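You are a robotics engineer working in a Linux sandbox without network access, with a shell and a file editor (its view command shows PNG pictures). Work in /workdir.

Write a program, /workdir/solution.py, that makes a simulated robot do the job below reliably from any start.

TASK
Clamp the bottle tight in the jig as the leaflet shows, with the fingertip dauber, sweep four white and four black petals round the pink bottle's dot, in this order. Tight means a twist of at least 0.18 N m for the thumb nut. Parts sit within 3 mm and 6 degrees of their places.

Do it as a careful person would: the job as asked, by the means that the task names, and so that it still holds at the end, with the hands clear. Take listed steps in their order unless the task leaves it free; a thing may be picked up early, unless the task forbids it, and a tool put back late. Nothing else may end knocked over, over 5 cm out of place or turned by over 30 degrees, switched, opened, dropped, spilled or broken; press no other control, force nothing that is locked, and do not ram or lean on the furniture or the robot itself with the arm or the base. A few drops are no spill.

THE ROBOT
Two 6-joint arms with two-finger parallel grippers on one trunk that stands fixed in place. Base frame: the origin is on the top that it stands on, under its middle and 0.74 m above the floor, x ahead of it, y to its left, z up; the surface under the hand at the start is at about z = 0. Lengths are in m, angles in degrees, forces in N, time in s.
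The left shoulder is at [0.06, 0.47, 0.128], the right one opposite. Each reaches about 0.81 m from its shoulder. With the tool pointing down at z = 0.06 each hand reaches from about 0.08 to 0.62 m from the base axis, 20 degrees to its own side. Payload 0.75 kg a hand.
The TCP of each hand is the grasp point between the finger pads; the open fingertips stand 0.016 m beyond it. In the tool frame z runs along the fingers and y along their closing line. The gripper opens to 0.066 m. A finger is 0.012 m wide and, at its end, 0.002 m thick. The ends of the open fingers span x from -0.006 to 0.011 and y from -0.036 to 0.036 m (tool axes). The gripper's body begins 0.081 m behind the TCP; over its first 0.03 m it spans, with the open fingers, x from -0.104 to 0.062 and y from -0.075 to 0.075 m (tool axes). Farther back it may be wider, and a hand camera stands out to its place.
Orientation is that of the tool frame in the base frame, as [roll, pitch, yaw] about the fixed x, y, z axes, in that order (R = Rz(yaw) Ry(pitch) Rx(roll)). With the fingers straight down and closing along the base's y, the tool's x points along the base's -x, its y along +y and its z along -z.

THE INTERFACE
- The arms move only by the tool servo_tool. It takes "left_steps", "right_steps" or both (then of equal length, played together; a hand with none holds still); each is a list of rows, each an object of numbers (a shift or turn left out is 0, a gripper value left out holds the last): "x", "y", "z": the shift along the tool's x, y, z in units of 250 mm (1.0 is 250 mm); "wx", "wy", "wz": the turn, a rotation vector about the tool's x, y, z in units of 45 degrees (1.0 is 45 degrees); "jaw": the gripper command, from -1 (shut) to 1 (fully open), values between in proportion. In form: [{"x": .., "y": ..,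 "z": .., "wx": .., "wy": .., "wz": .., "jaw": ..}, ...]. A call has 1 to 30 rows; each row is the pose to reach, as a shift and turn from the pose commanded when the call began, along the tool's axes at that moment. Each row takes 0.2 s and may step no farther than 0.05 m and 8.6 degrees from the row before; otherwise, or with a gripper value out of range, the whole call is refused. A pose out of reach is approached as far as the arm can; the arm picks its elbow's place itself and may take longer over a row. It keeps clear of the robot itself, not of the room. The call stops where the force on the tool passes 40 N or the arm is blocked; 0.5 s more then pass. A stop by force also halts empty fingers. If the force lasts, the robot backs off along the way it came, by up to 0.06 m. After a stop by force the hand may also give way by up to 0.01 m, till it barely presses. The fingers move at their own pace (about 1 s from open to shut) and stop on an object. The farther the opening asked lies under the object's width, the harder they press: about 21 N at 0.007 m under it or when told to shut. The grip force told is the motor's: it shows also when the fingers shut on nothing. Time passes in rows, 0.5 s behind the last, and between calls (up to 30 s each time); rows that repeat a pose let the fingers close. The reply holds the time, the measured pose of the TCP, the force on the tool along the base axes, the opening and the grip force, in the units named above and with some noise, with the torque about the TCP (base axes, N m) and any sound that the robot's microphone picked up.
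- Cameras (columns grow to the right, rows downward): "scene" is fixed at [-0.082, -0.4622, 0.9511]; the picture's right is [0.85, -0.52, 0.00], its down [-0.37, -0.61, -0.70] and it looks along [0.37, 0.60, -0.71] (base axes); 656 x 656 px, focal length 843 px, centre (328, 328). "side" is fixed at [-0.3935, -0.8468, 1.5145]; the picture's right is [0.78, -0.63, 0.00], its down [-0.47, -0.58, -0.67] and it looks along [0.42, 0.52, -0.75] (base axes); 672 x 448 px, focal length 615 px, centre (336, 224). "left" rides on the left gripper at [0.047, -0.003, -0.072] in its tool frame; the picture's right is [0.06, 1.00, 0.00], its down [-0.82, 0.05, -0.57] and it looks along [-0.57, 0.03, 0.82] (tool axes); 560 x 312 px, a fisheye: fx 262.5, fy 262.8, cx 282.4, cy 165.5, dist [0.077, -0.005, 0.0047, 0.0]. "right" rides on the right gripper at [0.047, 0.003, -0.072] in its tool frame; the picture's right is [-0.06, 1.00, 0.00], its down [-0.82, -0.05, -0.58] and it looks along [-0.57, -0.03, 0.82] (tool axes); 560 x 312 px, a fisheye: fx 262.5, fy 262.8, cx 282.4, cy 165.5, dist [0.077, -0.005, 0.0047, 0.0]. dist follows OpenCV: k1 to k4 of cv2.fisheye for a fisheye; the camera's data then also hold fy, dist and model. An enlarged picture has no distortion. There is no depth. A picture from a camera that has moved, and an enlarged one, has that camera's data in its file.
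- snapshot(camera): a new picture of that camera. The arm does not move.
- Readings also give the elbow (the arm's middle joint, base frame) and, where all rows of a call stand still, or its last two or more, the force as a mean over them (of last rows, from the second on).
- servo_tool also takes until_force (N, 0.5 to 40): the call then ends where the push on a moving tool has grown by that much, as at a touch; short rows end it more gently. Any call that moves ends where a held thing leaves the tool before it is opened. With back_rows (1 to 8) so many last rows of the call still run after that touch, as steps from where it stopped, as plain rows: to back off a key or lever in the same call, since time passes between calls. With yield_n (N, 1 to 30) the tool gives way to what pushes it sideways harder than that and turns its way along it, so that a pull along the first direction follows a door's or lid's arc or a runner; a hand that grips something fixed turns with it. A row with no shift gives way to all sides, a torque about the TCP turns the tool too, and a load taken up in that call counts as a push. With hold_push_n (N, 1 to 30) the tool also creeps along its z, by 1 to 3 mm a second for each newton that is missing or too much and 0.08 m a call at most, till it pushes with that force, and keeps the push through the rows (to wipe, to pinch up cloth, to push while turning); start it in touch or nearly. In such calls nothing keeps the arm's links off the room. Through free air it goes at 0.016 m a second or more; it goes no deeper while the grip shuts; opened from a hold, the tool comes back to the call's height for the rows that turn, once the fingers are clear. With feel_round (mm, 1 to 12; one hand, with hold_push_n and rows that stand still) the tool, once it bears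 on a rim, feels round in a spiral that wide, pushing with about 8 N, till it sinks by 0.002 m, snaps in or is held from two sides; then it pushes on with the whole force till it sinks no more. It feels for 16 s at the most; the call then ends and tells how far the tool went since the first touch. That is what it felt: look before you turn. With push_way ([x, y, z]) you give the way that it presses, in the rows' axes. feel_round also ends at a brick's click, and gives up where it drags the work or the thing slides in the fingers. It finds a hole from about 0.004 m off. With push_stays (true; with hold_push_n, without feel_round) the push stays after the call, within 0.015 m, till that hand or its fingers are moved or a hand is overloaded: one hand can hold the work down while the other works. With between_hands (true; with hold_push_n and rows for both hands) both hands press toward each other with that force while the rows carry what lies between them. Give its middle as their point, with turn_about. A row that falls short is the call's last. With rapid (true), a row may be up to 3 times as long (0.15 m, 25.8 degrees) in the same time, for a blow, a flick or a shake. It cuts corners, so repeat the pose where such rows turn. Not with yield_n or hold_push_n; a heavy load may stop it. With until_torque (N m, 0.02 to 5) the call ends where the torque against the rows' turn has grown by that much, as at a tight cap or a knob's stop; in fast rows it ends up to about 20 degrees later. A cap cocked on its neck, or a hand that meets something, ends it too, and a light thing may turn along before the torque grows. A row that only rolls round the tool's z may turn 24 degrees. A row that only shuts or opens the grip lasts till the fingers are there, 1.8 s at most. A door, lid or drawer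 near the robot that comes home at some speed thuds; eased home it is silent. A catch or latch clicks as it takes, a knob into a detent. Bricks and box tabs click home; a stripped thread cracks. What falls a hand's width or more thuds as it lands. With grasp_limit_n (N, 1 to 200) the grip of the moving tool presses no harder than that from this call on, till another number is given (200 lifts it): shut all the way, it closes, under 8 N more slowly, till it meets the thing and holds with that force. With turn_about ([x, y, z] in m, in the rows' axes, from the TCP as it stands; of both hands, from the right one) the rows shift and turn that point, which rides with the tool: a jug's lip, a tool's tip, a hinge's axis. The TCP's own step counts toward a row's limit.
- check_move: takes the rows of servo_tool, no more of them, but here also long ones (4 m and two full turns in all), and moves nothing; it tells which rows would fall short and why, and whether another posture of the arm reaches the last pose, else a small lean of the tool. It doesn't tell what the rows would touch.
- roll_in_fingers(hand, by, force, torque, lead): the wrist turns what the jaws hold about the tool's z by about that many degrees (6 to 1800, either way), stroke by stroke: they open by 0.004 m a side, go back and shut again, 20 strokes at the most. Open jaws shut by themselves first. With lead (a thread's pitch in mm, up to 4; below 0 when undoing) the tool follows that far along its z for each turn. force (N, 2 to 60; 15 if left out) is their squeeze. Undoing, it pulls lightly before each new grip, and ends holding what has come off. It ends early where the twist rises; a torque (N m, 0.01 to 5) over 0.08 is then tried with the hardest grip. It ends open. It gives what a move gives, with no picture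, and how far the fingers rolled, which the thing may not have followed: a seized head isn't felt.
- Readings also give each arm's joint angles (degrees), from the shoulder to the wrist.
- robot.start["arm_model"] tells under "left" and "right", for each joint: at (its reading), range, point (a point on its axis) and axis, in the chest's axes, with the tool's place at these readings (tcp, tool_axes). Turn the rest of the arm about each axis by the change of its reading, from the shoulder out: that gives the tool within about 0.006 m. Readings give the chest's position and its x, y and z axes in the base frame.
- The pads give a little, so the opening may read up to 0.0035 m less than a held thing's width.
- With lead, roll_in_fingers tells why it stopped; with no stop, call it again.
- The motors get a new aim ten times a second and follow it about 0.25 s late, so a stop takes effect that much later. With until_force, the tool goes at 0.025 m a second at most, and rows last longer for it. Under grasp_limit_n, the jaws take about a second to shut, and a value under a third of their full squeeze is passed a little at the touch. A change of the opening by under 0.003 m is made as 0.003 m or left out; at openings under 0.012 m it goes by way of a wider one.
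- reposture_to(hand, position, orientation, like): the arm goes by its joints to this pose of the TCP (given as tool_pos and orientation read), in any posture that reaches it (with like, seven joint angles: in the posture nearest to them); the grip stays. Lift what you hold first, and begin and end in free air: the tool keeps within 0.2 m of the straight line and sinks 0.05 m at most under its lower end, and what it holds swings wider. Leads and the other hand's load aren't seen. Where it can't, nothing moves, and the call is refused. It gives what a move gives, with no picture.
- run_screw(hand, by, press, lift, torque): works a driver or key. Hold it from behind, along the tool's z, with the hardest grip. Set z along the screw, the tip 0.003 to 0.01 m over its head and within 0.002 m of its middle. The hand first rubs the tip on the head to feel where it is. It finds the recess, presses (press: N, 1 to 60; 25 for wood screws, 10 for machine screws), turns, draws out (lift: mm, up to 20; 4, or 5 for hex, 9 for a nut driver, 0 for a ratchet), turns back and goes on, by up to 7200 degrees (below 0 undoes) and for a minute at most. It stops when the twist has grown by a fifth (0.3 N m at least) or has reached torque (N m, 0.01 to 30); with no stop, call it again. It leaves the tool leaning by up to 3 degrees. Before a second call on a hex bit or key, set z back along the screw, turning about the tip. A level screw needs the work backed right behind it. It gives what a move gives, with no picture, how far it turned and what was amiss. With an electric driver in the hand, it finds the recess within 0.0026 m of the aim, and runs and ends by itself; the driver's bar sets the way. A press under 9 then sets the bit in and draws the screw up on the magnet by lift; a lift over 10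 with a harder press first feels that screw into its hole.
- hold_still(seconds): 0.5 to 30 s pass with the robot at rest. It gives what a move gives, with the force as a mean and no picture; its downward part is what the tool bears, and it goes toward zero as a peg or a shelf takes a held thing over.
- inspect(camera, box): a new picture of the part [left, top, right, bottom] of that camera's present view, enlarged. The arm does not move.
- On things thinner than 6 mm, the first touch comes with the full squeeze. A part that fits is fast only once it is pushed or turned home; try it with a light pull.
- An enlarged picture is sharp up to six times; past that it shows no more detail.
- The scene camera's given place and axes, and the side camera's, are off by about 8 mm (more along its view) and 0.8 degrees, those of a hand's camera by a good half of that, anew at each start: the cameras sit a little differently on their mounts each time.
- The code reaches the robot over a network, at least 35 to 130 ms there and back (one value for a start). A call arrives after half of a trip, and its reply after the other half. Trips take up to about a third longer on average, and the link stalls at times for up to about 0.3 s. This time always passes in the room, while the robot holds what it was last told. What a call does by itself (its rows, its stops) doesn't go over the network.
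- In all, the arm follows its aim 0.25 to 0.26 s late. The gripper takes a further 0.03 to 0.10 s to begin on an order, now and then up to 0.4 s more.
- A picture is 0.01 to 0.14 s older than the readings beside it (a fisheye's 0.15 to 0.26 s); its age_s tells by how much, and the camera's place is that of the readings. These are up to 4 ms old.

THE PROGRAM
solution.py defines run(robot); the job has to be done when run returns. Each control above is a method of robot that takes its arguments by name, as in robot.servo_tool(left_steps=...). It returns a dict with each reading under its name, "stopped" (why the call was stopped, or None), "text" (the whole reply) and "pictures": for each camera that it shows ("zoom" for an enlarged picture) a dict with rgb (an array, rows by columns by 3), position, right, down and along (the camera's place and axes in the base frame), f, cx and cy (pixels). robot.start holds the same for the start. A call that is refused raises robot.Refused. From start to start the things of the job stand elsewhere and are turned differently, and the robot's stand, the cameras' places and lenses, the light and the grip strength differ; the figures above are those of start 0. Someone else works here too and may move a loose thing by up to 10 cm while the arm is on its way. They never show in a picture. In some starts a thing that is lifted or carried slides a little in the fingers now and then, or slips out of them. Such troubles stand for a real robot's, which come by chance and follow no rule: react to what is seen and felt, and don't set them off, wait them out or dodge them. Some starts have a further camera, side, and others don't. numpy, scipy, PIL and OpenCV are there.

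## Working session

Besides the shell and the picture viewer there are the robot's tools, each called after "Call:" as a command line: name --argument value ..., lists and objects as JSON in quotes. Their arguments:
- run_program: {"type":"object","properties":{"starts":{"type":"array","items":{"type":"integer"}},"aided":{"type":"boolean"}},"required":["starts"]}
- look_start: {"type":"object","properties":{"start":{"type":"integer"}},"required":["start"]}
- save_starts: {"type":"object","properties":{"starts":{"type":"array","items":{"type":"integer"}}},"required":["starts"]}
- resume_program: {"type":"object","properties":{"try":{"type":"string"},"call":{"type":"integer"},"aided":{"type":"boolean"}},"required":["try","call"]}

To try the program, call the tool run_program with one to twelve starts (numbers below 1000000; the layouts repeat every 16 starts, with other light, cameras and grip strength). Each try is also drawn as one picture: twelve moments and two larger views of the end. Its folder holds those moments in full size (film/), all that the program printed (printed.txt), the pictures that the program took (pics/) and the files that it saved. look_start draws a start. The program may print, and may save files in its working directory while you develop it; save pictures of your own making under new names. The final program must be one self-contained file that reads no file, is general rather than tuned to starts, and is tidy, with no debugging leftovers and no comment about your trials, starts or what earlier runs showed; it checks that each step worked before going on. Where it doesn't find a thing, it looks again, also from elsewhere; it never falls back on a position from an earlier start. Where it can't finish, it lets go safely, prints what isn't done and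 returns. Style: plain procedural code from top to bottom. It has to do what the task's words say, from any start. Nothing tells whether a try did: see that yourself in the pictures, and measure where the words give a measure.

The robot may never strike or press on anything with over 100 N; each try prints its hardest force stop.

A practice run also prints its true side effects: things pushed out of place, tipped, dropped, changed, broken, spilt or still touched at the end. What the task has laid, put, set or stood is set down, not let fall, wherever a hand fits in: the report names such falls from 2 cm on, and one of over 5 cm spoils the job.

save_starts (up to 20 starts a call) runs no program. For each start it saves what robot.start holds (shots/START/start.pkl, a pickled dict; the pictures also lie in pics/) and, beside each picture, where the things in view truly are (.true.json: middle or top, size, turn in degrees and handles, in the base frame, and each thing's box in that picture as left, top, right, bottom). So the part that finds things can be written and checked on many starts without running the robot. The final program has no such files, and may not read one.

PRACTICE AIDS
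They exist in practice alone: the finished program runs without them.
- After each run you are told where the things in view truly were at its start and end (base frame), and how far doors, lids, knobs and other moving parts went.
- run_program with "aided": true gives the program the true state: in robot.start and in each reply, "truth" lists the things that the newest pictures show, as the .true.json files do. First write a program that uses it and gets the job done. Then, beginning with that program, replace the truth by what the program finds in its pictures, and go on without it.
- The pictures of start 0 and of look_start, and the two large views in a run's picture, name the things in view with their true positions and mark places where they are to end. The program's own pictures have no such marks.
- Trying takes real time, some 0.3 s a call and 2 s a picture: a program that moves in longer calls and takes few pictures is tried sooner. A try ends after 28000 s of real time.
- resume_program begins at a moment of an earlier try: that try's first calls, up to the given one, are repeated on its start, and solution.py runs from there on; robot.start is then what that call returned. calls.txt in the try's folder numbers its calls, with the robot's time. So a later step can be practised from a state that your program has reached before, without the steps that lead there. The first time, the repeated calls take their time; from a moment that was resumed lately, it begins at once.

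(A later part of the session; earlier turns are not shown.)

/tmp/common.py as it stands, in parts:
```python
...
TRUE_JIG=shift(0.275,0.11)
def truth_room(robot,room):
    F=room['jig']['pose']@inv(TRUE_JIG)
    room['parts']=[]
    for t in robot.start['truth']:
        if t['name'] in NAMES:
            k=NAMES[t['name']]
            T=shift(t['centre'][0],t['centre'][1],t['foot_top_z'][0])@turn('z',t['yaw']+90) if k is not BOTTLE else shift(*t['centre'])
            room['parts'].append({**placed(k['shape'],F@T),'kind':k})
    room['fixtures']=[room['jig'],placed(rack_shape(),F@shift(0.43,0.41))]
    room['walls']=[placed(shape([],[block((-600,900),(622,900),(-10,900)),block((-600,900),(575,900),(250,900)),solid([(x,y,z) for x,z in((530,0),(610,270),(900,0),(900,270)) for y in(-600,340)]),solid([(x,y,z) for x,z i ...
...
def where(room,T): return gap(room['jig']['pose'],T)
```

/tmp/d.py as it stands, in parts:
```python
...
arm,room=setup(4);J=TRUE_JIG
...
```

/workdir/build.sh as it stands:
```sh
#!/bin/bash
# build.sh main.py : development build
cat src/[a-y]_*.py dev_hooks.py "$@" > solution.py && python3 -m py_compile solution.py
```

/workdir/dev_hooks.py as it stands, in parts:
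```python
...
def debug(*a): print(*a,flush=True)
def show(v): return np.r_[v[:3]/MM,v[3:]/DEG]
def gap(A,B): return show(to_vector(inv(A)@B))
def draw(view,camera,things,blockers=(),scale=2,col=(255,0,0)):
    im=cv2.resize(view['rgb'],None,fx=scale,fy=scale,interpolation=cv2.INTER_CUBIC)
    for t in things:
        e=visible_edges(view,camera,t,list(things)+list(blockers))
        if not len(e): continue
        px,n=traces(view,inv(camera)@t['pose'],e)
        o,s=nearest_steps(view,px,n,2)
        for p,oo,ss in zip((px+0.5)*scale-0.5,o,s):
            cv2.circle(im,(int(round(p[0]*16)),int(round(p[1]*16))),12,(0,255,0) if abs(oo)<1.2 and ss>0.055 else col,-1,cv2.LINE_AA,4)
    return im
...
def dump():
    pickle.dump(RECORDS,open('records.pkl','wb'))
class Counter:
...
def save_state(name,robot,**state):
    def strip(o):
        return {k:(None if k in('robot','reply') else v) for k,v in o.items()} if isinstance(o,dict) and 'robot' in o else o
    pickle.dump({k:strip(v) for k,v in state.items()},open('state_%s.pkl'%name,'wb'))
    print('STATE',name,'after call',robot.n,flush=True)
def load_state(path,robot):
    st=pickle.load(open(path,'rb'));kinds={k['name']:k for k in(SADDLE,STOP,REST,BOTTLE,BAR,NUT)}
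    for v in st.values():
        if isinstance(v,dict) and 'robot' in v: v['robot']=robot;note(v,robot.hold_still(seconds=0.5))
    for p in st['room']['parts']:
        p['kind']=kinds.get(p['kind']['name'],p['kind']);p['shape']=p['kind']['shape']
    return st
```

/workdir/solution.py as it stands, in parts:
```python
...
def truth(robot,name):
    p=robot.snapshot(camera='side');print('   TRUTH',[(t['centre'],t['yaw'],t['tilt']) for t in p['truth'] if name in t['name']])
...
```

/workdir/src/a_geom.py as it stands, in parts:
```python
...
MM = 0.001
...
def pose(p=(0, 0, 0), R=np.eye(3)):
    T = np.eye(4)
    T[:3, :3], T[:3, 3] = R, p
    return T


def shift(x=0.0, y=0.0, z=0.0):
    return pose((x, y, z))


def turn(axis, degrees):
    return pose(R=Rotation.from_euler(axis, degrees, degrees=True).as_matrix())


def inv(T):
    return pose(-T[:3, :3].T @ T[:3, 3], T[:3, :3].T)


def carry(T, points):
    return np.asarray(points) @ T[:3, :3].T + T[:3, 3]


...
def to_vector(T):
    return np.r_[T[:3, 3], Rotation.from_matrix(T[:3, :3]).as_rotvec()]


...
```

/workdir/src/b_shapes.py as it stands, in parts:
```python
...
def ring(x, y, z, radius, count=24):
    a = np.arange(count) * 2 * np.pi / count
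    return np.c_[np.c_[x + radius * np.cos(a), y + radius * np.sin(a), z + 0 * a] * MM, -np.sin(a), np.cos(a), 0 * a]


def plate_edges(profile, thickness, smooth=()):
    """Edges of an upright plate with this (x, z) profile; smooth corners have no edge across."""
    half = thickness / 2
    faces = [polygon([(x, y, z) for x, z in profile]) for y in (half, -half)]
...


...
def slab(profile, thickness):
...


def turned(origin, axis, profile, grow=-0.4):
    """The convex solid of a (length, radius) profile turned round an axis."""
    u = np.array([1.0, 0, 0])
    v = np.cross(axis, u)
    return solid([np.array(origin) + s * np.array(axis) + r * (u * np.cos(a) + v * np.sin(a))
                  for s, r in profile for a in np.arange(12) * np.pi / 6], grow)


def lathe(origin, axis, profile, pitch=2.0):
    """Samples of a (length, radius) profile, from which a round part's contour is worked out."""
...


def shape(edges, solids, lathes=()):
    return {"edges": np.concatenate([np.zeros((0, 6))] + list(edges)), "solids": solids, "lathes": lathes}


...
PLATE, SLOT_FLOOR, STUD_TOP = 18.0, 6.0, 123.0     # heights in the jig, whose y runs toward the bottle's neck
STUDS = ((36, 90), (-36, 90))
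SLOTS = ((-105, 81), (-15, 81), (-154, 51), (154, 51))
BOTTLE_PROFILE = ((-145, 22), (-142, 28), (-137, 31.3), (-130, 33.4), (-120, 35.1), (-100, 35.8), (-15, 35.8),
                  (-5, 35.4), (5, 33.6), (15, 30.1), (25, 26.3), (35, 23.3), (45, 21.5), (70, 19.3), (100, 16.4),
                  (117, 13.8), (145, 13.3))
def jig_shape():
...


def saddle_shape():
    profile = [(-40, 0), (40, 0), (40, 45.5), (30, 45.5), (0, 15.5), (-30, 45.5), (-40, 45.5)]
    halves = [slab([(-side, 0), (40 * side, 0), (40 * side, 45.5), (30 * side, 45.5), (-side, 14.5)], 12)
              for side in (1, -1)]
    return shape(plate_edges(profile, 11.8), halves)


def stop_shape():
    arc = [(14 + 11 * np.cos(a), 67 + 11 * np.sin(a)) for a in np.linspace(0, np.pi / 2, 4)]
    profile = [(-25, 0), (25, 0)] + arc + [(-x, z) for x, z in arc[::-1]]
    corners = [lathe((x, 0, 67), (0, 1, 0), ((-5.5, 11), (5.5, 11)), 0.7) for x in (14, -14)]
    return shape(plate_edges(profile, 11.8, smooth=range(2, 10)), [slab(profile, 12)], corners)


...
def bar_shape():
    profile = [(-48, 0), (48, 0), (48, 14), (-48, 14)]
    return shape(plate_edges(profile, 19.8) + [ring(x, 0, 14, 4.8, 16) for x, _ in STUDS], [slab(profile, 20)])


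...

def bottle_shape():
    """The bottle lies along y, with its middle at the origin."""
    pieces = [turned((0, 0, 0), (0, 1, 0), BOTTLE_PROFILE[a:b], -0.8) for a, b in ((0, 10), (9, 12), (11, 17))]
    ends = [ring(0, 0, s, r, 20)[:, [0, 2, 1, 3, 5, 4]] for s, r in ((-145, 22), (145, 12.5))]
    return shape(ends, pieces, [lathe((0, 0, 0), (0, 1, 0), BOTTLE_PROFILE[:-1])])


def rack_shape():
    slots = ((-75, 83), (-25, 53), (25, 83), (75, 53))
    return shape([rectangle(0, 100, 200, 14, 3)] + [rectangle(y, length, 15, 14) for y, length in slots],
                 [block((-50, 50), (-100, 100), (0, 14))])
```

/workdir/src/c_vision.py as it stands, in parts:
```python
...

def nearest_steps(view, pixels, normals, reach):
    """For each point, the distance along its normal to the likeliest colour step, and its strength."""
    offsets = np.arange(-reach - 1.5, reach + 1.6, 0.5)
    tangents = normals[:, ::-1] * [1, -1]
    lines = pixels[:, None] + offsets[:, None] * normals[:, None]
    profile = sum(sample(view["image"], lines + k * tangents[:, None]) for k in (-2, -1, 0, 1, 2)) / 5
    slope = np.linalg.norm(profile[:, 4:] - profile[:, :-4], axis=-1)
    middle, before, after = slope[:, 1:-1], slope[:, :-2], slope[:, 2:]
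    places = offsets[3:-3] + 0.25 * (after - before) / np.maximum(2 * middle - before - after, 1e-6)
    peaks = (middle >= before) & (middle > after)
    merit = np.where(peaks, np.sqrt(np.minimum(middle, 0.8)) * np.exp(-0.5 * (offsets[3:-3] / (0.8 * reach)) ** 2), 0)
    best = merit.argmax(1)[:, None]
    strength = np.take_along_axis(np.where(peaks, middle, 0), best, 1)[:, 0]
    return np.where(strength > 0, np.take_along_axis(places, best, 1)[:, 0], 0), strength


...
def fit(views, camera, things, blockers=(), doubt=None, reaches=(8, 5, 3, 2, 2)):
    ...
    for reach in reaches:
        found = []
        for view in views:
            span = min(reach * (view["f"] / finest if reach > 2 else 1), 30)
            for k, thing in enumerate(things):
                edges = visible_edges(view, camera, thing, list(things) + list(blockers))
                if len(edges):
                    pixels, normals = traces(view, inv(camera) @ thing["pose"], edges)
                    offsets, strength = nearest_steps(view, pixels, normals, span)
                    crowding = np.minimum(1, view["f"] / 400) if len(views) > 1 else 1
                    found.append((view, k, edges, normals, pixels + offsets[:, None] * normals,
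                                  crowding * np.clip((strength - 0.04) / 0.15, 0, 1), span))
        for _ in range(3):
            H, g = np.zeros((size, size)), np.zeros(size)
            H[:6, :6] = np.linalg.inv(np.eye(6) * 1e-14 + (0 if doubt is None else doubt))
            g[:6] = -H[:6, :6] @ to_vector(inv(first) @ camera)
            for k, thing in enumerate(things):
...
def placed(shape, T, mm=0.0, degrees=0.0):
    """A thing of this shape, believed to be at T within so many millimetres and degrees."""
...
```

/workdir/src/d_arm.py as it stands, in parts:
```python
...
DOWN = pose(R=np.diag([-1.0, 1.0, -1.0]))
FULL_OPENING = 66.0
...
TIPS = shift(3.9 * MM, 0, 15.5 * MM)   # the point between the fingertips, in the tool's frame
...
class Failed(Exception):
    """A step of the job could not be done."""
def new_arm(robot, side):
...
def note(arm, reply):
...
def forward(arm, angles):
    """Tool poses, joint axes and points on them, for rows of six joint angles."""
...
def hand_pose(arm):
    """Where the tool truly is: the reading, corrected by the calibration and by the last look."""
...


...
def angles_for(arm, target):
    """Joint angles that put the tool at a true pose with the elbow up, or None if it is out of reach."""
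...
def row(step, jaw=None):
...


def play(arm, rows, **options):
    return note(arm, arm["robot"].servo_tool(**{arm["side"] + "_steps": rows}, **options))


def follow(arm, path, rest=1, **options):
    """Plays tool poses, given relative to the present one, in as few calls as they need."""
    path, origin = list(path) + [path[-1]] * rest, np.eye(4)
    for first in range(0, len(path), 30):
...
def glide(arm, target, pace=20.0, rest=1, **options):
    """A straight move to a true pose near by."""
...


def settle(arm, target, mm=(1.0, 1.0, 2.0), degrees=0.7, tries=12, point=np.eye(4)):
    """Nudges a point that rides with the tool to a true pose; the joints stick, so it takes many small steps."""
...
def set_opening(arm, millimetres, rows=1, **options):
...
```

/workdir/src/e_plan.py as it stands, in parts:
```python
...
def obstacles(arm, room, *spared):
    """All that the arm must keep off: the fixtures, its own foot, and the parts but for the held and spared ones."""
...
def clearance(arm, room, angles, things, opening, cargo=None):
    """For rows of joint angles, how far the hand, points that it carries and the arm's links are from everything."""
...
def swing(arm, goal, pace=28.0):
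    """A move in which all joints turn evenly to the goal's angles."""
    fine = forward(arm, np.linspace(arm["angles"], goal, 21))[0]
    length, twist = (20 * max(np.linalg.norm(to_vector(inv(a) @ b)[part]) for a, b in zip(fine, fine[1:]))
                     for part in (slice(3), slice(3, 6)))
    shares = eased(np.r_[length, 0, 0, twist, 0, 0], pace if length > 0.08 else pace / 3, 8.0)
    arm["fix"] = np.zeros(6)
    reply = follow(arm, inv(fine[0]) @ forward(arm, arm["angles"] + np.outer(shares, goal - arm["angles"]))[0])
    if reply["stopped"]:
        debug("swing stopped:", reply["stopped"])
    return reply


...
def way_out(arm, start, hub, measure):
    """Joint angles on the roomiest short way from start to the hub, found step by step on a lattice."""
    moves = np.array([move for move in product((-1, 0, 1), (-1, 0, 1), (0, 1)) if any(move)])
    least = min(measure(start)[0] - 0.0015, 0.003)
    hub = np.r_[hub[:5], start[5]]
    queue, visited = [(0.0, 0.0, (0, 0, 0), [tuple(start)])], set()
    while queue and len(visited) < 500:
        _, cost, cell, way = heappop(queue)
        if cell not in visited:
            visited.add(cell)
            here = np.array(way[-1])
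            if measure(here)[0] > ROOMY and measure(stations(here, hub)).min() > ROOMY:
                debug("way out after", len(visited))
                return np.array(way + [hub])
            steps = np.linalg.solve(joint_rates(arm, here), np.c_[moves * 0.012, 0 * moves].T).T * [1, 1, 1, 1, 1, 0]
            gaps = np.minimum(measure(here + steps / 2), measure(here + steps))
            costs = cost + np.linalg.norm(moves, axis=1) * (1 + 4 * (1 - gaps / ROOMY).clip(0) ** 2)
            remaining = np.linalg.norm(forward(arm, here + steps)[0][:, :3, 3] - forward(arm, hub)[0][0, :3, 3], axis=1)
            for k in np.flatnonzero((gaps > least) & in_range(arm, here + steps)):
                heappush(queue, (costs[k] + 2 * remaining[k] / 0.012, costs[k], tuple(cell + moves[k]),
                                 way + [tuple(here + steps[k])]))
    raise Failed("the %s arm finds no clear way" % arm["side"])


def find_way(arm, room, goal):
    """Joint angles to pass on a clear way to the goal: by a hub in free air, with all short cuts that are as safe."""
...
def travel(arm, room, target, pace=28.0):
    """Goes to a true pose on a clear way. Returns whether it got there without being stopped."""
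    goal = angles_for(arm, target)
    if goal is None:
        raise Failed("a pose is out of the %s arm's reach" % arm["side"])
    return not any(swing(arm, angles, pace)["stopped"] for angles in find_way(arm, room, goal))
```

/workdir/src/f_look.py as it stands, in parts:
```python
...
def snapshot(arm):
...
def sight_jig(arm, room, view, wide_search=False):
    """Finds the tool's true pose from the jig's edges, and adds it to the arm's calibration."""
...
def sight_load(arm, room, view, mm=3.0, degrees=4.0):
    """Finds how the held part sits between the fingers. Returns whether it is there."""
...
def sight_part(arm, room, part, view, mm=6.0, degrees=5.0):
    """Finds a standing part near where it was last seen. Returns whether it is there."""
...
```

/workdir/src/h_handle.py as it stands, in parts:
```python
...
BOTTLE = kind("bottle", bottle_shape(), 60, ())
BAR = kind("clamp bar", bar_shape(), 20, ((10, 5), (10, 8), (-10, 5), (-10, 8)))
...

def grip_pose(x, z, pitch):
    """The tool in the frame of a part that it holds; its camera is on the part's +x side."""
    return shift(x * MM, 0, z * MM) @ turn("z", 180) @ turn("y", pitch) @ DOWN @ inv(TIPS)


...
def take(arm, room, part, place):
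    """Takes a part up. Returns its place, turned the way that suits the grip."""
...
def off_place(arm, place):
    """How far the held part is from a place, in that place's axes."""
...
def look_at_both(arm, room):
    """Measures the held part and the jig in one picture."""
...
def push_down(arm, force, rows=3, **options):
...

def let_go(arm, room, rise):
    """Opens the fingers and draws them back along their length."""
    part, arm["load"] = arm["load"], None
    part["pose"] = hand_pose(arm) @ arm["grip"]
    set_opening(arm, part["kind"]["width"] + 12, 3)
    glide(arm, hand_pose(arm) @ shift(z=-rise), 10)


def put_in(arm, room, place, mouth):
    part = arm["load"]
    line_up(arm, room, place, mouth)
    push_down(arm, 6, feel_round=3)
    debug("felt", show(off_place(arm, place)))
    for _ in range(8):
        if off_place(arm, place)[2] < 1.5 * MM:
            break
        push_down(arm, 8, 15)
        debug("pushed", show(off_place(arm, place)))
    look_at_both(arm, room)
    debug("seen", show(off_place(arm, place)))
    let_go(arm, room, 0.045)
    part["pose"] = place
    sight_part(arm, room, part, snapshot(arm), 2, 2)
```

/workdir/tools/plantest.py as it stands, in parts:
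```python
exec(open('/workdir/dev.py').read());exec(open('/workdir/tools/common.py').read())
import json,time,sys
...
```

View /tmp/m.png

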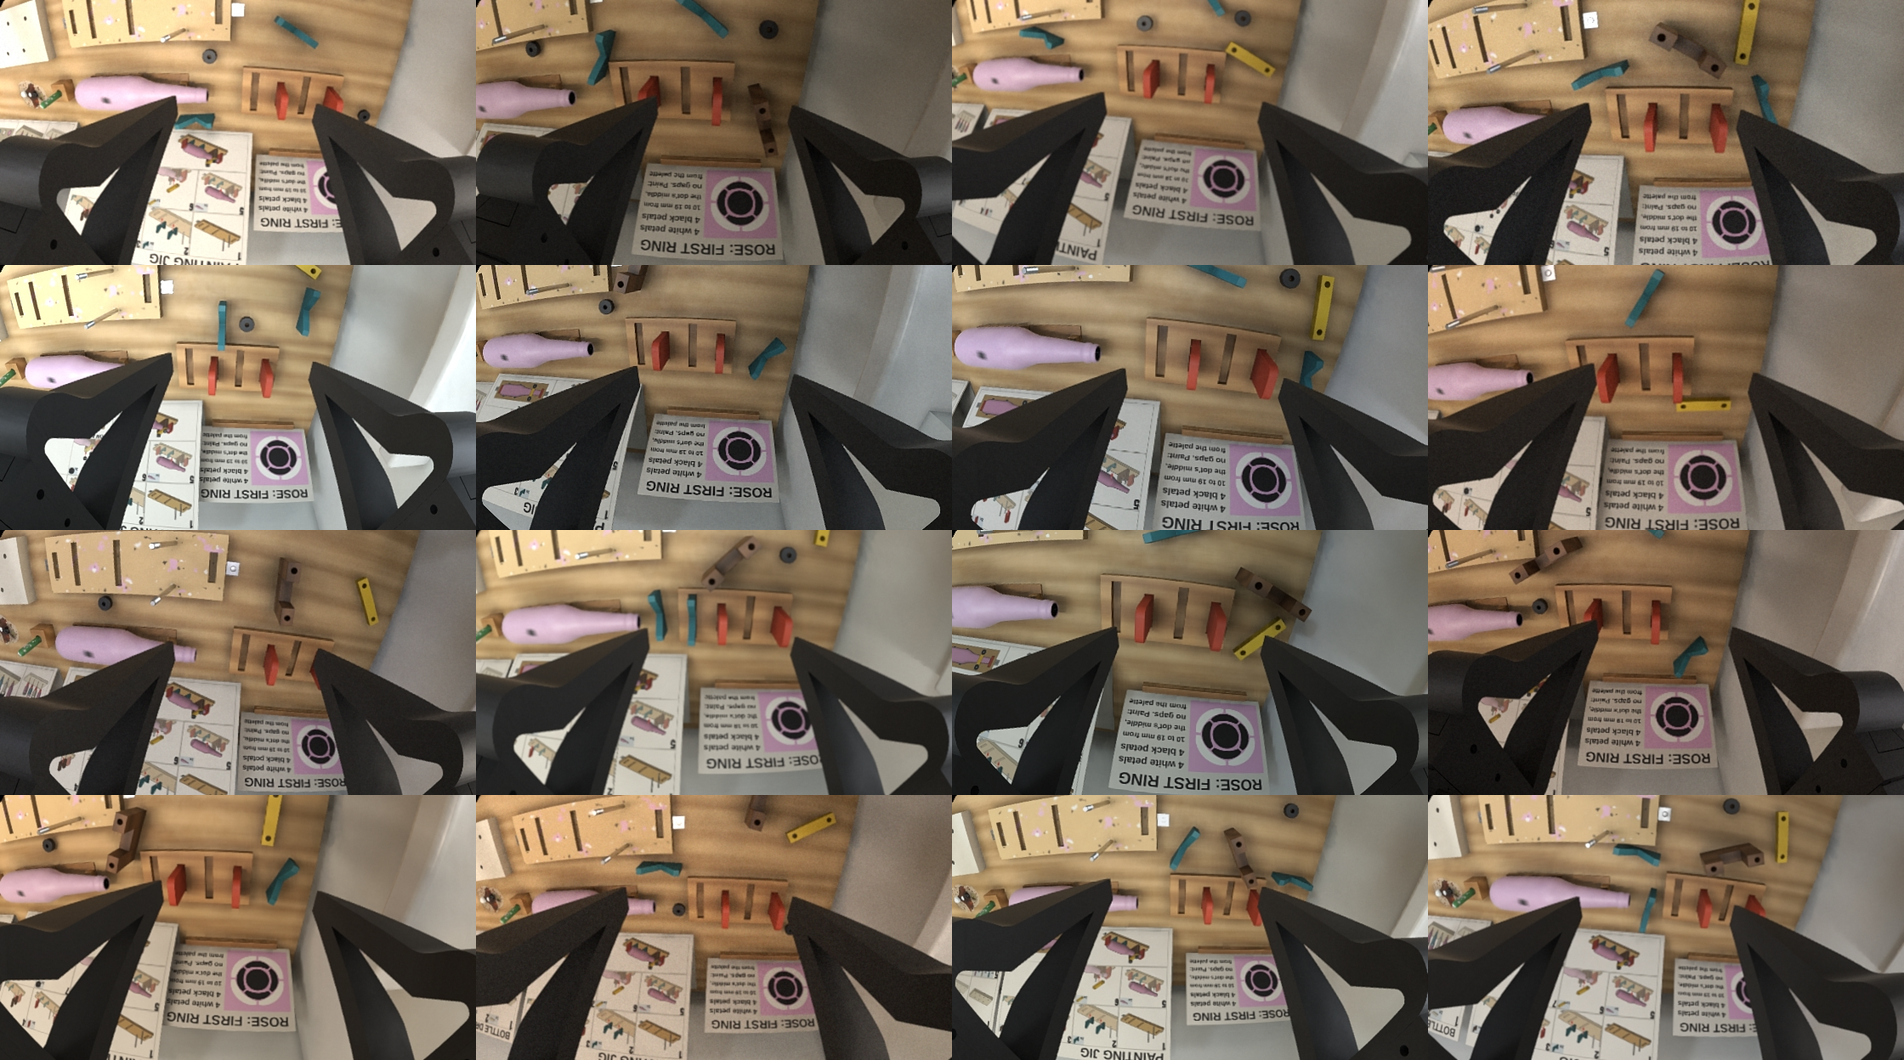

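```bash
cd /workdir && python3 - <<'E'
p='/workdir/src/b_shapes.py';s=open(p).read()
s=s.replace("    u = np.array([1.0, 0, 0])\n","    u = np.array([0, 1.0, 0])\n")
a=s.index("def bottle_shape");b=s.index("def rack_shape")
s=s[:a]+'''def bottle_shape():
    """The bottle lies with its middle at the origin and its neck toward -x."""
    pieces = [turned((0, 0, 0), (-1, 0, 0), BOTTLE_PROFILE[a:b], -0.8) for a, b in ((0, 10), (9, 12), (11, 17))]
    ends = [ring(0, 0, -s, r, 24)[:, [2, 0, 1, 5, 3, 4]] for s, r in ((-145, 22), (144, 12))]
    return shape(ends, pieces, [lathe((0, 0, 0), (-1, 0, 0), BOTTLE_PROFILE[:-1])], PINK)


'''+s[b:]
s=s.replace('''def shape(edges, solids, lathes=()):
    return {"edges": np.concatenate([np.zeros((0, 6))] + list(edges)), "solids": solids, "lathes": lathes}''','''def shape(edges, solids, lathes=(), tint=None):
    return {"edges": np.concatenate([np.zeros((0, 6))] + list(edges)), "solids": solids, "lathes": lathes, "tint": tint}''')
s=s.replace("return shape(plate_edges(profile, 11.8), halves)","return shape(plate_edges(profile, 11.8), halves, tint=TEAL)")
s=s.replace("[slab(profile, 12)], corners)","[slab(profile, 12)], corners, RED)")
s=s.replace("[slab(profile, 20)])","[slab(profile, 20)],\n                 tint=YELLOW)")
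s=s.replace("STUDS = (","""# A tint is a set of weights for the logarithms of red, green and blue, and the least sum that counts.
TEAL, RED = ((-1, 0.5, 0.5), 0.08), ((1, -1, 0), 0.42)
YELLOW, PINK = ((0.3, 0.7, -1), 0.65), ((0.3, -1, 0.7), 0.0)
STUDS = (""",1)
open(p,'w').write(s)

p='/workdir/src/c_vision.py';s=open(p).read()
s=s.replace('''def nearest_steps(view, pixels, normals, reach):
    """For each point, the distance along its normal to the likeliest colour step, and its strength."""''','''def tinted(colours, tint):
    """How surely, from 0 to 1, these logarithmic colours are of a tint."""
    return np.clip(0.5 + (colours @ np.float32(tint[0]) - tint[1]) / 0.12, 0, 1)


def nearest_steps(view, pixels, normals, reach, tint=None):
    """For each point, the distance along its normal to the likeliest colour step, and its strength.

    With a tint, only steps count that have it on one side.
    """''')
s=s.replace('''    peaks = (middle >= before) & (middle > after)
''','''    peaks = (middle >= before) & (middle > after)
    if tint:
        own = tinted(profile, tint)
        peaks &= np.maximum(own[:, :-6], own[:, 6:]) > 0.5
''')
s=s.replace("nearest_steps(view, pixels, normals, span)","nearest_steps(view, pixels, normals, span, thing[\"shape\"][\"tint\"])")
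open(p,'w').write(s)

p='/workdir/src/d_arm.py';s=open(p).read()
s=s.replace('''def play(arm, rows, **options):
    return note(arm, arm["robot"].servo_tool(**{arm["side"] + "_steps": rows}, **options))
''','''def play(arm, rows, **options):
    """Plays rows. Unless options ask for a stop, a stop means that the hand has met or lost something."""
    reply = note(arm, arm["robot"].servo_tool(**{arm["side"] + "_steps": rows}, **options))
    if reply["stopped"] and not options:
        raise Failed("the %s arm %s" % (arm["side"], reply["stopped"].split(";")[0]))
    return reply
''')
open(p,'w').write(s)

p='/workdir/src/e_plan.py';s=open(p).read()
s=s.replace('''    reply = follow(arm, inv(fine[0]) @ forward(arm, arm["angles"] + np.outer(shares, goal - arm["angles"]))[0])
    if reply["stopped"]:
        debug("swing stopped:", reply["stopped"])
    return reply
''','''    follow(arm, inv(fine[0]) @ forward(arm, arm["angles"] + np.outer(shares, goal - arm["angles"]))[0])
''')
s=s.replace('''    """Goes to a true pose on a clear way. Returns whether it got there without being stopped."""''','''    """Goes to a true pose on a clear way."""''')
s=s.replace('''    return not any(swing(arm, angles, pace)["stopped"] for angles in find_way(arm, room, goal))''','''    for angles in find_way(arm, room, goal):
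        swing(arm, angles, pace)''')
s=s.replace('''                debug("way out after", len(visited))\n''','')
open(p,'w').write(s)

p='/workdir/src/h_handle.py';s=open(p).read()
s=s.replace('''def grip_pose(x, z, pitch):''','''def grip_pose(x, z, pitch, tips=TIPS):''').replace("@ turn(\"y\", pitch) @ DOWN @ inv(TIPS)","@ turn(\"y\", pitch) @ DOWN @ inv(tips)")
a=s.index("def let_go");b=s.index("def put_in")
s=s[:a]+'''def draw_back(arm, height):
    """Draws the fingers back along their length until their tips are above a height."""
    for _ in range(4):
        tips = hand_pose(arm) @ TIPS
        if tips[2, 3] < height:
            glide(arm, hand_pose(arm) @ shift(z=(height + 0.008 - tips[2, 3]) / tips[2, 2]), 12)


def let_go(arm, opening):
    """Opens the fingers and draws them back until they are clear of the part."""
    part, arm["load"] = arm["load"], None
    part["pose"] = hand_pose(arm) @ arm["grip"]
    set_opening(arm, opening, 3)
    draw_back(arm, carry(part["pose"], part["kind"]["skin"])[:, 2].max() + 0.02)


'''+s[b:]
s=s.replace("let_go(arm, room, 0.045)","let_go(arm, part[\"kind\"][\"width\"] + 12)")
s=s.replace('''    for _ in range(8):
        if off_place(arm, place)[2] < 1.5 * MM:
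            break
        push_down(arm, 8, 15)
''','''    for _ in range(4):
        before = off_place(arm, place)[2]
        push_down(arm, 7, 15 if before > 0.01 else 5)
        if before - off_place(arm, place)[2] < 1.5 * MM:
            break
''')
s+='''

# ---------------------------------------------------------------- the bottle

CORNER = shift(8.5 * MM, 0, 15 * MM)   # the fingertips' corner, about which the pinched bottle swivels
NECK_PINCH = -28.0


def laid(jig, tilt):
    """The bottle's pose when it lies on the far saddle with its neck raised by so many degrees."""
    forward_by = 0.6 * max(tilt - 7, 0)
    return (jig["pose"] @ shift(0, (forward_by - 111) * MM, (72 + tilt / 15) * MM) @ turn("z", -90) @ turn("y", tilt)
            @ shift(-111 * MM))


def pinched_at(arm):
    return (inv(arm["grip"]) @ CORNER)[0, 3] / MM


def take_bottle(arm, room, bottle):
    """The body is wider than the grip: the leaning hand pinches the neck, whose end then bears on the palm."""
    grip = grip_pose(NECK_PINCH, 0, 45, CORNER)
    set_opening(arm, FULL_OPENING, 4)
    travel(arm, room, shift(z=0.08) @ bottle["pose"] @ grip)
    for rise, mm in ((0.03, 6), (0.006, 3)):
        view = snapshot(arm)
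        sight_jig(arm, room, view)
        sight_part(arm, room, bottle, view, mm, 3)
        glide(arm, shift(z=rise) @ bottle["pose"] @ grip, 10)
    settle(arm, bottle["pose"] @ grip, (1.5, 1.0, 1.5), 1.0)
    set_opening(arm, 0, 3)
    debug("closed", arm["opening"], where(room, bottle["pose"]))
    arm["load"], arm["grip"] = bottle, inv(grip_pose(NECK_PINCH - 1.5, 0, 60, CORNER))
    glide(arm, shift(z=0.075) @ bottle["pose"] @ shift(0.008) @ grip, 6)
    debug("lifted", arm["opening"])
    glide(arm, shift(z=0.13) @ bottle["pose"] @ shift(0.008) @ grip, 8)
    sight_load(arm, room, snapshot(arm))
    debug("held", arm["opening"], pinched_at(arm), gap(inv(grip_pose(NECK_PINCH - 1.5, 0, 60, CORNER)), arm["grip"]))


def lay_bottle(arm, room):
    """Sets the bottle's base into the far saddle, then lowers its neck while the hand comes upright."""
    jig, bottle = room["jig"], arm["load"]
    glide(arm, shift(z=0.035) @ laid(jig, 20) @ inv(arm["grip"]), 12)
    look_at_both(arm, room)
    settle(arm, shift(z=0.012) @ laid(jig, 20), (2, 2, 3), 1.0, point=arm["grip"])
    debug("over", show(off_place(arm, laid(jig, 20))), arm["opening"], pinched_at(arm));truth(arm["robot"], "pink")
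    pinch, start = pinched_at(arm), hand_pose(arm)
    path = [laid(jig, 20 - 12 * s ** 1.5) @ grip_pose(pinch, 0, 60 - 42 * s, CORNER) for s in np.linspace(0, 1, 20)]
    follow(arm, inv(start) @ np.array([shift(z=0.008) @ path[0], shift(z=0.004) @ path[0]] + path))
    arm["grip"] = inv(grip_pose(pinch, 0, 18, CORNER))
    look_at_both(arm, room)
    debug("low", show(off_place(arm, laid(jig, 8))), arm["opening"], pinched_at(arm));truth(arm["robot"], "pink")
    pinch = pinched_at(arm)
    settle(arm, laid(jig, 7) @ grip_pose(pinch, 0, 17, CORNER) @ CORNER, (1, 1, 1.5), 1.5, point=CORNER)
    truth(arm["robot"], "pink")
    arm["grip"] = inv(grip_pose(pinch, 0, 10, CORNER))
    glide(arm, laid(jig, 0) @ inv(arm["grip"]), 3)
    debug("down", show(off_place(arm, laid(jig, 0))), arm["opening"]);truth(arm["robot"], "pink")
    push_down(arm, 4, 6)
    debug("pushed", show(off_place(arm, laid(jig, 0))), arm["opening"]);truth(arm["robot"], "pink")
    let_go(arm, 62)
    bottle["pose"] = laid(jig, 0)
    view = snapshot(arm)
    sight_jig(arm, room, view)
    sight_part(arm, room, bottle, view, 3, 1);truth(arm["robot"], "pink")
'''
open(p,'w').write(s)
p='/workdir/tools/common.py';s=open(p).read()
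s=s.replace("else shift(*t['centre'])","else shift(*t['centre'])@turn('z',-90)")
s+='''def truth(robot,name,camera='side'):
    if 'truth' not in robot.start: return
    p=robot.snapshot(camera=camera if camera in robot.start['pictures'] else 'scene');print('   TRUTH',[(t['centre'],t['yaw'],t['tilt']) for t in p['truth'] if name in t['name']])
'''
open(p,'w').write(s)
E
sed -i 's/o,s=nearest_steps(view,px,n,2)/o,s=nearest_steps(view,px,n,2,t["shape"].get("tint"))/' dev_hooks.py
cat >> dev_hooks.py <<'E'
def refresh(room):
    room['jig']['shape']=jig_shape()
    for f in room['fixtures']+room['walls']: f['shape'].setdefault('tint',None)
E
cat > /tmp/x6.py <<'E'
def run(robot):
    robot=Counter(robot)
    st=load_state('/workdir/runs/011_start0/state_bottle.pkl',robot);left,room=st['left'],st['room'];J=room['jig']['pose'];refresh(room)
    try:
        b=[p for p in room['parts'] if p['kind'] is BOTTLE][0];b['pose']=b['pose']@turn('z',-90)
        glide(left,shift(z=0.04)@hand_pose(left))
        take_bottle(left,room,b);truth(robot,'pink')
        lay_bottle(left,room)
        part=[p for p in room['parts'] if p['kind'] is BAR][0]
        place=take(left,room,part,J@shift(0,.09,.092))
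        put_in(left,room,place,31)
        save_state('nut',robot,left=left,room=room)
    except Failed as e: print('FAILED',e)
    finally: dump()
E
./build.sh tools/common.py /tmp/x6.py
```

```text
(no output)
```

Call:
resume_program --try "011_start0" --call 225 --aided true

```text
start 0: the program ran to its end; ended at 518 s after 79 calls; force stops 0; side effects: jig bottle is still touched; picture: runs/016_start0/film.png
truly, at the start (base frame, m): bottle saddle middle [0.499, 0.213, 0.023], turned 6.0 degrees; end stop middle [0.43, 0.485, 0.043], turned -90.0 degrees; bottle saddle middle [0.304, 0.399, 0.023], turned 152.0 degrees; end stop middle [0.43, 0.385, 0.043], turned -90.0 degrees; neck rest middle [0.177, 0.31, 0.037], turned -140.0 degrees; clamp bar middle [0.203, 0.471, 0.007], turned 158.0 degrees; pink bottle middle [0.43, 0.1, 0.04], turned 0.0 degrees; thumb nut middle [0.361, 0.246, 0.009], turned -58.0 degrees; thumb nut middle [0.463, 0.581, 0.009], turned -14.0 degrees; fingertip dauber middle [0.432, -0.125, 0.05], turned -90.0 degrees; drying rack middle [0.28, -0.285, 0.014], turned -90.0 degrees; resin palette middle [0.445, -0.273, 0.008], turned 82.0 degrees; drying rack leaflet middle [0.624, -0.335, 0.133], turned -90.0 degrees
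truly, at the end (base frame, m): bottle saddle middle [0.275, 0.005, 0.029], turned 90.0 degrees; end stop middle [0.27, -0.047, 0.05], turned -90.0 degrees; bottle saddle middle [0.275, 0.094, 0.029], turned 90.0 degrees; end stop middle [0.275, 0.264, 0.045], turned -90.0 degrees; neck rest middle [0.275, 0.2, 0.055], turned -90.0 degrees; clamp bar middle [0.203, 0.471, 0.007], turned 158.0 degrees; pink bottle middle [0.276, 0.105, 0.072], turned -1.0 degrees; thumb nut middle [0.361, 0.246, 0.009], turned -58.0 degrees; fingertip dauber middle [0.432, -0.125, 0.05], turned -90.0 degrees; jig leaflet middle [0.629, 0.128, 0.133], turned -89.0 degrees; drying rack middle [0.28, -0.285, 0.014], turned -90.0 degrees; resin palette middle [0.445, -0.273, 0.008], turned 82.0 degrees; drying rack leaflet middle [0.624, -0.335, 0.133], turned -90.0 degrees
-0.12]
   [k001]
jig match 0.98 of 172 [-0.06  0.46  0.21  0.15 -0.07 -0.05]
bottle match 0.99 of 153 [-0.12 -0.05  0.13  0.   -0.11  0.17]
   [k002]
closed 50.4 [155.11  -9.39  41.47   0.16   0.16 -89.96]
lifted 49.3
load match 0.96 of 124 [ 0.76  0.79 -0.1   0.   -2.22  1.92]
   [k003]
held 49.3 -30.241938271573666 [ 0.76  0.79 -0.1   0.   -2.22  1.92]
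   TRUTH [([0.431, 0.088, 0.163], 1.0, 76)]
load match 0.93 of 123 [0.37 0.12 0.24 0.   0.11 0.05]
   [k004]
jig match 0.95 of 78 [-0.42 -0.17  0.35  0.02 -0.05  0.08]
   [k005]
over [-4.67 -0.62 10.05  0.19  0.21  0.27] 49.3 -30.618362283100133
   TRUTH [([0.274, 0.112, 0.122], 0.0, 69)]
load match 0.92 of 113 [ 3.29  0.65 -2.42 -0.    0.19  0.99]
   [k006]
jig match 0.83 of 99 [-0.2  -0.46 -1.09 -0.1   0.08 -0.  ]
   [k007]
low [ 3.89 -2.08 -2.36 -1.01 -1.03  0.87] 47.300000000000004 -33.91849685250815
   TRUTH [([0.273, 0.106, 0.085], 1.0, 83)]
   TRUTH [([0.274, 0.108, 0.083], 0.0, 84)]
down [ 0.68  1.28  5.49  0.73 -0.57 -0.3 ] 47.300000000000004
   TRUTH [([0.276, 0.108, 0.073], 0.0, 89)]
   push: None 451.7 [-2.49  0.99  2.74]
pushed [ 0.99  1.19  5.4   0.73 -0.57 -0.29] 47.300000000000004
   TRUTH [([0.276, 0.108, 0.073], 0.0, 89)]
jig match 0.92 of 172 [ 0.07 -0.   -0.52  0.01  0.09 -0.04]
bottle match 0.99 of 112 [ 1.76  0.28  1.8  -0.    0.21 -0.05]
   [k008]
   TRUTH [([0.275, 0.108, 0.073], 0.0, 89)]
grasp [8.99 0.   1.   0.   0.  ]
way with 0 vias; gaps [20.   15.16]
clamp bar match 0.95 of 201 [-0.47 -0.36  0.47  0.01 -0.29 -0.3 ]
   [k009]
clamp bar match 0.92 of 195 [ 0.07  0.14 -0.43 -0.03 -0.05 -0.1 ]
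   [k010]
settled False [ -0.6    1.17 -45.01   0.37  -0.07  -0.13]
closed 0.0 15.6
load match 0.97 of 110 [-0.11  0.56  2.26 -0.62  3.19 -0.1 ]
   [k011]
load match 0.57 of 111 [-0.05 -0.35 -0.25  0.37  0.3   0.33]
   [k012]
way with 2 vias; gaps [16.67 17.66 20.   20.  ]
load match 0.00 of 110 [ 0.  0.  0.  0.  0. -0.]
   [k013]
lined up True [-0.9  -0.48 38.88  0.08 -0.08  0.25]
load match 0.00 of 110 [ 0.  0.  0. -0.  0. -0.]
   [k014]
lined up True [-0.49 -0.15 33.54 -0.03 -0.08  0.09]
   push: None 512.9 [ 0.23 -0.71  3.15]
felt [ -1.02  -4.32 -47.3   -0.25  -0.01   0.63]
   push: None 514.5 [-0.09 -0.3   8.84]
pushed [ -2.74  -3.56 -53.54   0.02   0.32   0.72]
   push: None 516.1 [-1.24  0.46  9.29]
load match 0.00 of 0 [0. 0. 0. 0. 0. 0.]
   [k015]
seen [ -2.96  -3.32 -53.41   0.12   0.43   0.62]
clamp bar match 0.00 of 99 [ 0.  0.  0. -0. -0.  0.]
   [k016]
STATE nut after call 79
```

```bash
cd /workdir && cat > last.sh <<'E'
#!/bin/bash
# last.sh [n]: printed text of the n-th last run
D=$(ls -d runs/*/ | tail -${1:-1} | head -1); echo $D; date
awk '/^   \[k/{printf " %s",$1;next}{printf "\n%s",$0}' ${D}printed.txt | cut -c1-200
E
chmod +x last.sh; ./last.sh
```

```text
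runs/016_start0/
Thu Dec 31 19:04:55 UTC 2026

way with 1 vias; gaps [20. 20. 20.]
jig match 0.94 of 213 [-0.3   1.18  1.01 -0.04 -0.42  0.09]
bottle match 1.00 of 222 [-0.49  0.16  1.34  0.    0.31 -0.12] [k001]
jig match 0.98 of 172 [-0.06  0.46  0.21  0.15 -0.07 -0.05]
bottle match 0.99 of 153 [-0.12 -0.05  0.13  0.   -0.11  0.17] [k002]
closed 50.4 [155.11  -9.39  41.47   0.16   0.16 -89.96]
lifted 49.3
load match 0.96 of 124 [ 0.76  0.79 -0.1   0.   -2.22  1.92] [k003]
held 49.3 -30.241938271573666 [ 0.76  0.79 -0.1   0.   -2.22  1.92]
   TRUTH [([0.431, 0.088, 0.163], 1.0, 76)]
load match 0.93 of 123 [0.37 0.12 0.24 0.   0.11 0.05] [k004]
jig match 0.95 of 78 [-0.42 -0.17  0.35  0.02 -0.05  0.08] [k005]
over [-4.67 -0.62 10.05  0.19  0.21  0.27] 49.3 -30.618362283100133
   TRUTH [([0.274, 0.112, 0.122], 0.0, 69)]
load match 0.92 of 113 [ 3.29  0.65 -2.42 -0.    0.19  0.99] [k006]
jig match 0.83 of 99 [-0.2  -0.46 -1.09 -0.1   0.08 -0.  ] [k007]
low [ 3.89 -2.08 -2.36 -1.01 -1.03  0.87] 47.300000000000004 -33.91849685250815
   TRUTH [([0.273, 0.106, 0.085], 1.0, 83)]
   TRUTH [([0.274, 0.108, 0.083], 0.0, 84)]
down [ 0.68  1.28  5.49  0.73 -0.57 -0.3 ] 47.300000000000004
   TRUTH [([0.276, 0.108, 0.073], 0.0, 89)]
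   push: None 451.7 [-2.49  0.99  2.74]
pushed [ 0.99  1.19  5.4   0.73 -0.57 -0.29] 47.300000000000004
   TRUTH [([0.276, 0.108, 0.073], 0.0, 89)]
jig match 0.92 of 172 [ 0.07 -0.   -0.52  0.01  0.09 -0.04]
bottle match 0.99 of 112 [ 1.76  0.28  1.8  -0.    0.21 -0.05] [k008]
   TRUTH [([0.275, 0.108, 0.073], 0.0, 89)]
grasp [8.99 0.   1.   0.   0.  ]
way with 0 vias; gaps [20.   15.16]
clamp bar match 0.95 of 201 [-0.47 -0.36  0.47  0.01 -0.29 -0.3 ] [k009]
clamp bar match 0.92 of 195 [ 0.07  0.14 -0.43 -0.03 -0.05 -0.1 ] [k010]
settled False [ -0.6    1.17 -45.01   0.37  -0.07  -0.13]
closed 0.0 15.6
load match 0.97 of 110 [-0.11  0.56  2.26 -0.62  3.19 -0.1 ] [k011]
load match 0.57 of 111 [-0.05 -0.35 -0.25  0.37  0.3   0.33] [k012]
way with 2 vias; gaps [16.67 17.66 20.   20.  ]
load match 0.00 of 110 [ 0.  0.  0.  0.  0. -0.] [k013]
lined up True [-0.9  -0.48 38.88  0.08 -0.08  0.25]
load match 0.00 of 110 [ 0.  0.  0. -0.  0. -0.] [k014]
lined up True [-0.49 -0.15 33.54 -0.03 -0.08  0.09]
   push: None 512.9 [ 0.23 -0.71  3.15]
felt [ -1.02  -4.32 -47.3   -0.25  -0.01   0.63]
   push: None 514.5 [-0.09 -0.3   8.84]
pushed [ -2.74  -3.56 -53.54   0.02   0.32   0.72]
   push: None 516.1 [-1.24  0.46  9.29]
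load match 0.00 of 0 [0. 0. 0. 0. 0. 0.] [k015]
seen [ -2.96  -3.32 -53.41   0.12   0.43   0.62]
clamp bar match 0.00 of 99 [ 0.  0.  0. -0. -0.  0.] [k016]
STATE nut after call 79
```

```bash
cd /workdir && cat > /tmp/x7.py <<'E'
def run(robot):
    left=new_arm(robot,'left');foot=left['foot']
    room=dict(jig=placed(jig_shape(),TRUE_JIG),fixtures=[],parts=[],walls=[])
    out=[];rng=np.random.default_rng(0);shown=0
    swing(left,angles_for(left,pose(foot)@turn('z',-30)@shift(0.28,0,0.2)@DOWN))
    while len(out)<260:
        r=rng.uniform(0.12,0.22);yaw=rng.uniform(-180,180);lean=rng.choice([0,10,20,30,-10]);z=rng.choice([0.008,0.008,0.025,0.06]);bear=rng.uniform(-90,20)
        T=pose(foot)@turn('z',bear)@shift(r,0,z)@turn('y',lean)@turn('z',yaw)@DOWN@inv(TIPS)
        q=angles_for(left,T)
        if q is None: continue
        path=inv(forward(left,left['angles'])[0][0])@forward(left,np.linspace(left['angles'],q,7)[1:])[0]
        rep=robot.check_move(left_steps=[row(to_vector(P)) for P in path])
        c=clearance(left,room,q,obstacles(left,room),32)[0]
        out.append((r,yaw,lean,z,bear,q,c,rep['text']))
        if shown<10: print(round(r,3),round(yaw),lean,z,q,'clear %.1f'%(c/MM),rep['text'],[k for k in rep if k!='text']);shown+=1
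    pickle.dump(out,open('check.pkl','wb'))
E
./build.sh tools/common.py /tmp/x7.py
```

```text
(no output)
```

Call:
run_program --starts '[0]' --aided true

```text
start 0: the program ran to its end; ended at 25 s after 261 calls; force stops 0; side effects: none; picture: runs/017_start0/film.png
truly, at the start (base frame, m): bottle saddle middle [0.499, 0.213, 0.023], turned 6.0 degrees; end stop middle [0.43, 0.485, 0.043], turned -90.0 degrees; bottle saddle middle [0.304, 0.399, 0.023], turned 152.0 degrees; end stop middle [0.43, 0.385, 0.043], turned -90.0 degrees; neck rest middle [0.177, 0.31, 0.037], turned -140.0 degrees; clamp bar middle [0.203, 0.471, 0.007], turned 158.0 degrees; pink bottle middle [0.43, 0.1, 0.04], turned 0.0 degrees; thumb nut middle [0.361, 0.246, 0.009], turned -58.0 degrees; thumb nut middle [0.463, 0.581, 0.009], turned -14.0 degrees; fingertip dauber middle [0.432, -0.125, 0.05], turned -90.0 degrees; drying rack middle [0.28, -0.285, 0.014], turned -90.0 degrees; resin palette middle [0.445, -0.273, 0.008], turned 82.0 degrees; drying rack leaflet middle [0.624, -0.335, 0.133], turned -90.0 degrees
truly, at the end (base frame, m): bottle saddle middle [0.499, 0.213, 0.023], turned 6.0 degrees; end stop middle [0.43, 0.485, 0.043], turned -90.0 degrees; bottle saddle middle [0.304, 0.399, 0.023], turned 152.0 degrees; end stop middle [0.43, 0.385, 0.043], turned -90.0 degrees; neck rest middle [0.177, 0.31, 0.037], turned -140.0 degrees; clamp bar middle [0.203, 0.471, 0.007], turned 158.0 degrees; pink bottle middle [0.43, 0.1, 0.04], turned 0.0 degrees; thumb nut middle [0.361, 0.246, 0.009], turned -58.0 degrees; thumb nut middle [0.463, 0.581, 0.009], turned -14.0 degrees; fingertip dauber middle [0.432, -0.125,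 0.05], turned -90.0 degrees; drying rack middle [0.28, -0.285, 0.014], turned -90.0 degrees; jig leaflet middle [0.629, 0.128, 0.133], turned -89.0 degrees; resin palette middle [0.445, -0.273, 0.008], turned 82.0 degrees; drying rack leaflet middle [0.624, -0.335, 0.133], turned -90.0 degrees
0.184 -83 10 0.008 [ 89.18  -9.13 144.6    0.15  54.53 -82.03] clear 11.7 every row is in reach ['stopped', 'every row is in reach', 'truth', 'pictures']
0.201 149 20 0.025 [  9.32  -1.91 134.1   -0.14  67.76 148.19] clear 23.0 every row is in reach ['stopped', 'every row is in reach', 'truth', 'pictures']
0.174 157 10 0.06 [ 89.26 -20.07 141.78  -0.07  68.24 156.17] clear 23.0 every row is in reach ['stopped', 'every row is in reach', 'truth', 'pictures']
0.206 -168 30 0.025 [  70.83    6.33  127.12    0.06   76.49 -167.84] clear 23.0 left hand would fall short: row 6 (row 6: joint 6 at its end (1 is at the shoulder); short by 0.004 m and 20.0 degrees; another posture of the arm reaches the last pose) ['stopped', 'left hand would fall short', 'truth', 'pictures']
0.206 15 0 0.008 [ 43.22 -11.88 146.49   0.01  45.43  14.59] clear 15.0 every row is in reach ['stopped', 'every row is in reach', 'truth', 'pictures']
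0.123 -135 0 0.025 [  20.11  -36.59  159.77   -0.05   56.78 -133.98] clear 3.0 left hand would fall short: row 5, 6 (row 5: the arm would meet the robot's body; short by 0.011 m and 6.0 degrees; no clear posture reaches the last pose from here) ['stopped', 'left hand would fall short', 'truth', 'pictures']
0.182 -42 20 0.06 [-17.31  -8.9  133.98   0.17  74.95 -41.43] clear 23.0 every row is in reach ['stopped', 'every row is in reach', 'truth', 'pictures']
0.189 54 -10 0.025 [ 46.03 -26.89 155.01   0.36  41.91  52.67] clear 23.0 every row is in reach ['stopped', 'every row is in reach', 'truth', 'pictures']
0.134 80 -10 0.025 [ 53.58 -43.45 163.38   0.57  50.08  77.06] clear -15.6 left hand would fall short: row 5, 6 (row 5: the arm would meet the robot's body; short by 0.01 m and 2.0 degrees; no clear posture reaches the last pose from here) ['stopped', 'left hand would fall short', 'truth', 'pictures']
0.169 140 0 0.06 [ 49.77 -30.01 148.34   0.03  61.63 139.28] clear 23.0 every row is in reach ['stopped', 'every row is in reach', 'truth', 'pictures']
```

```bash
cd /workdir; cat $(ls -d runs/*/ | tail -1)printed.txt | cut -c1-500
```

```text
0.184 -83 10 0.008 [ 89.18  -9.13 144.6    0.15  54.53 -82.03] clear 11.7 every row is in reach ['stopped', 'every row is in reach', 'truth', 'pictures']
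0.201 149 20 0.025 [  9.32  -1.91 134.1   -0.14  67.76 148.19] clear 23.0 every row is in reach ['stopped', 'every row is in reach', 'truth', 'pictures']
0.174 157 10 0.06 [ 89.26 -20.07 141.78  -0.07  68.24 156.17] clear 23.0 every row is in reach ['stopped', 'every row is in reach', 'truth', 'pictures']
0.206 -168 30 0.025 [  70.83    6.33  127.12    0.06   76.49 -167.84] clear 23.0 left hand would fall short: row 6 (row 6: joint 6 at its end (1 is at the shoulder); short by 0.004 m and 20.0 degrees; another posture of the arm reaches the last pose) ['stopped', 'left hand would fall short', 'truth', 'pictures']
0.206 15 0 0.008 [ 43.22 -11.88 146.49   0.01  45.43  14.59] clear 15.0 every row is in reach ['stopped', 'every row is in reach', 'truth', 'pictures']
0.123 -135 0 0.025 [  20.11  -36.59  159.77   -0.05   56.78 -133.98] clear 3.0 left hand would fall short: row 5, 6 (row 5: the arm would meet the robot's body; short by 0.011 m and 6.0 degrees; no clear posture reaches the last pose from here) ['stopped', 'left hand would fall short', 'truth', 'pictures']
0.182 -42 20 0.06 [-17.31  -8.9  133.98   0.17  74.95 -41.43] clear 23.0 every row is in reach ['stopped', 'every row is in reach', 'truth', 'pictures']
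0.189 54 -10 0.025 [ 46.03 -26.89 155.01   0.36  41.91  52.67] clear 23.0 every row is in reach ['stopped', 'every row is in reach', 'truth', 'pictures']
0.134 80 -10 0.025 [ 53.58 -43.45 163.38   0.57  50.08  77.06] clear -15.6 left hand would fall short: row 5, 6 (row 5: the arm would meet the robot's body; short by 0.01 m and 2.0 degrees; no clear posture reaches the last pose from here) ['stopped', 'left hand would fall short', 'truth', 'pictures']
0.169 140 0 0.06 [ 49.77 -30.01 148.34   0.03  61.63 139.28] clear 23.0 every row is in reach ['stopped', 'every row is in reach', 'truth', 'pictures']
```

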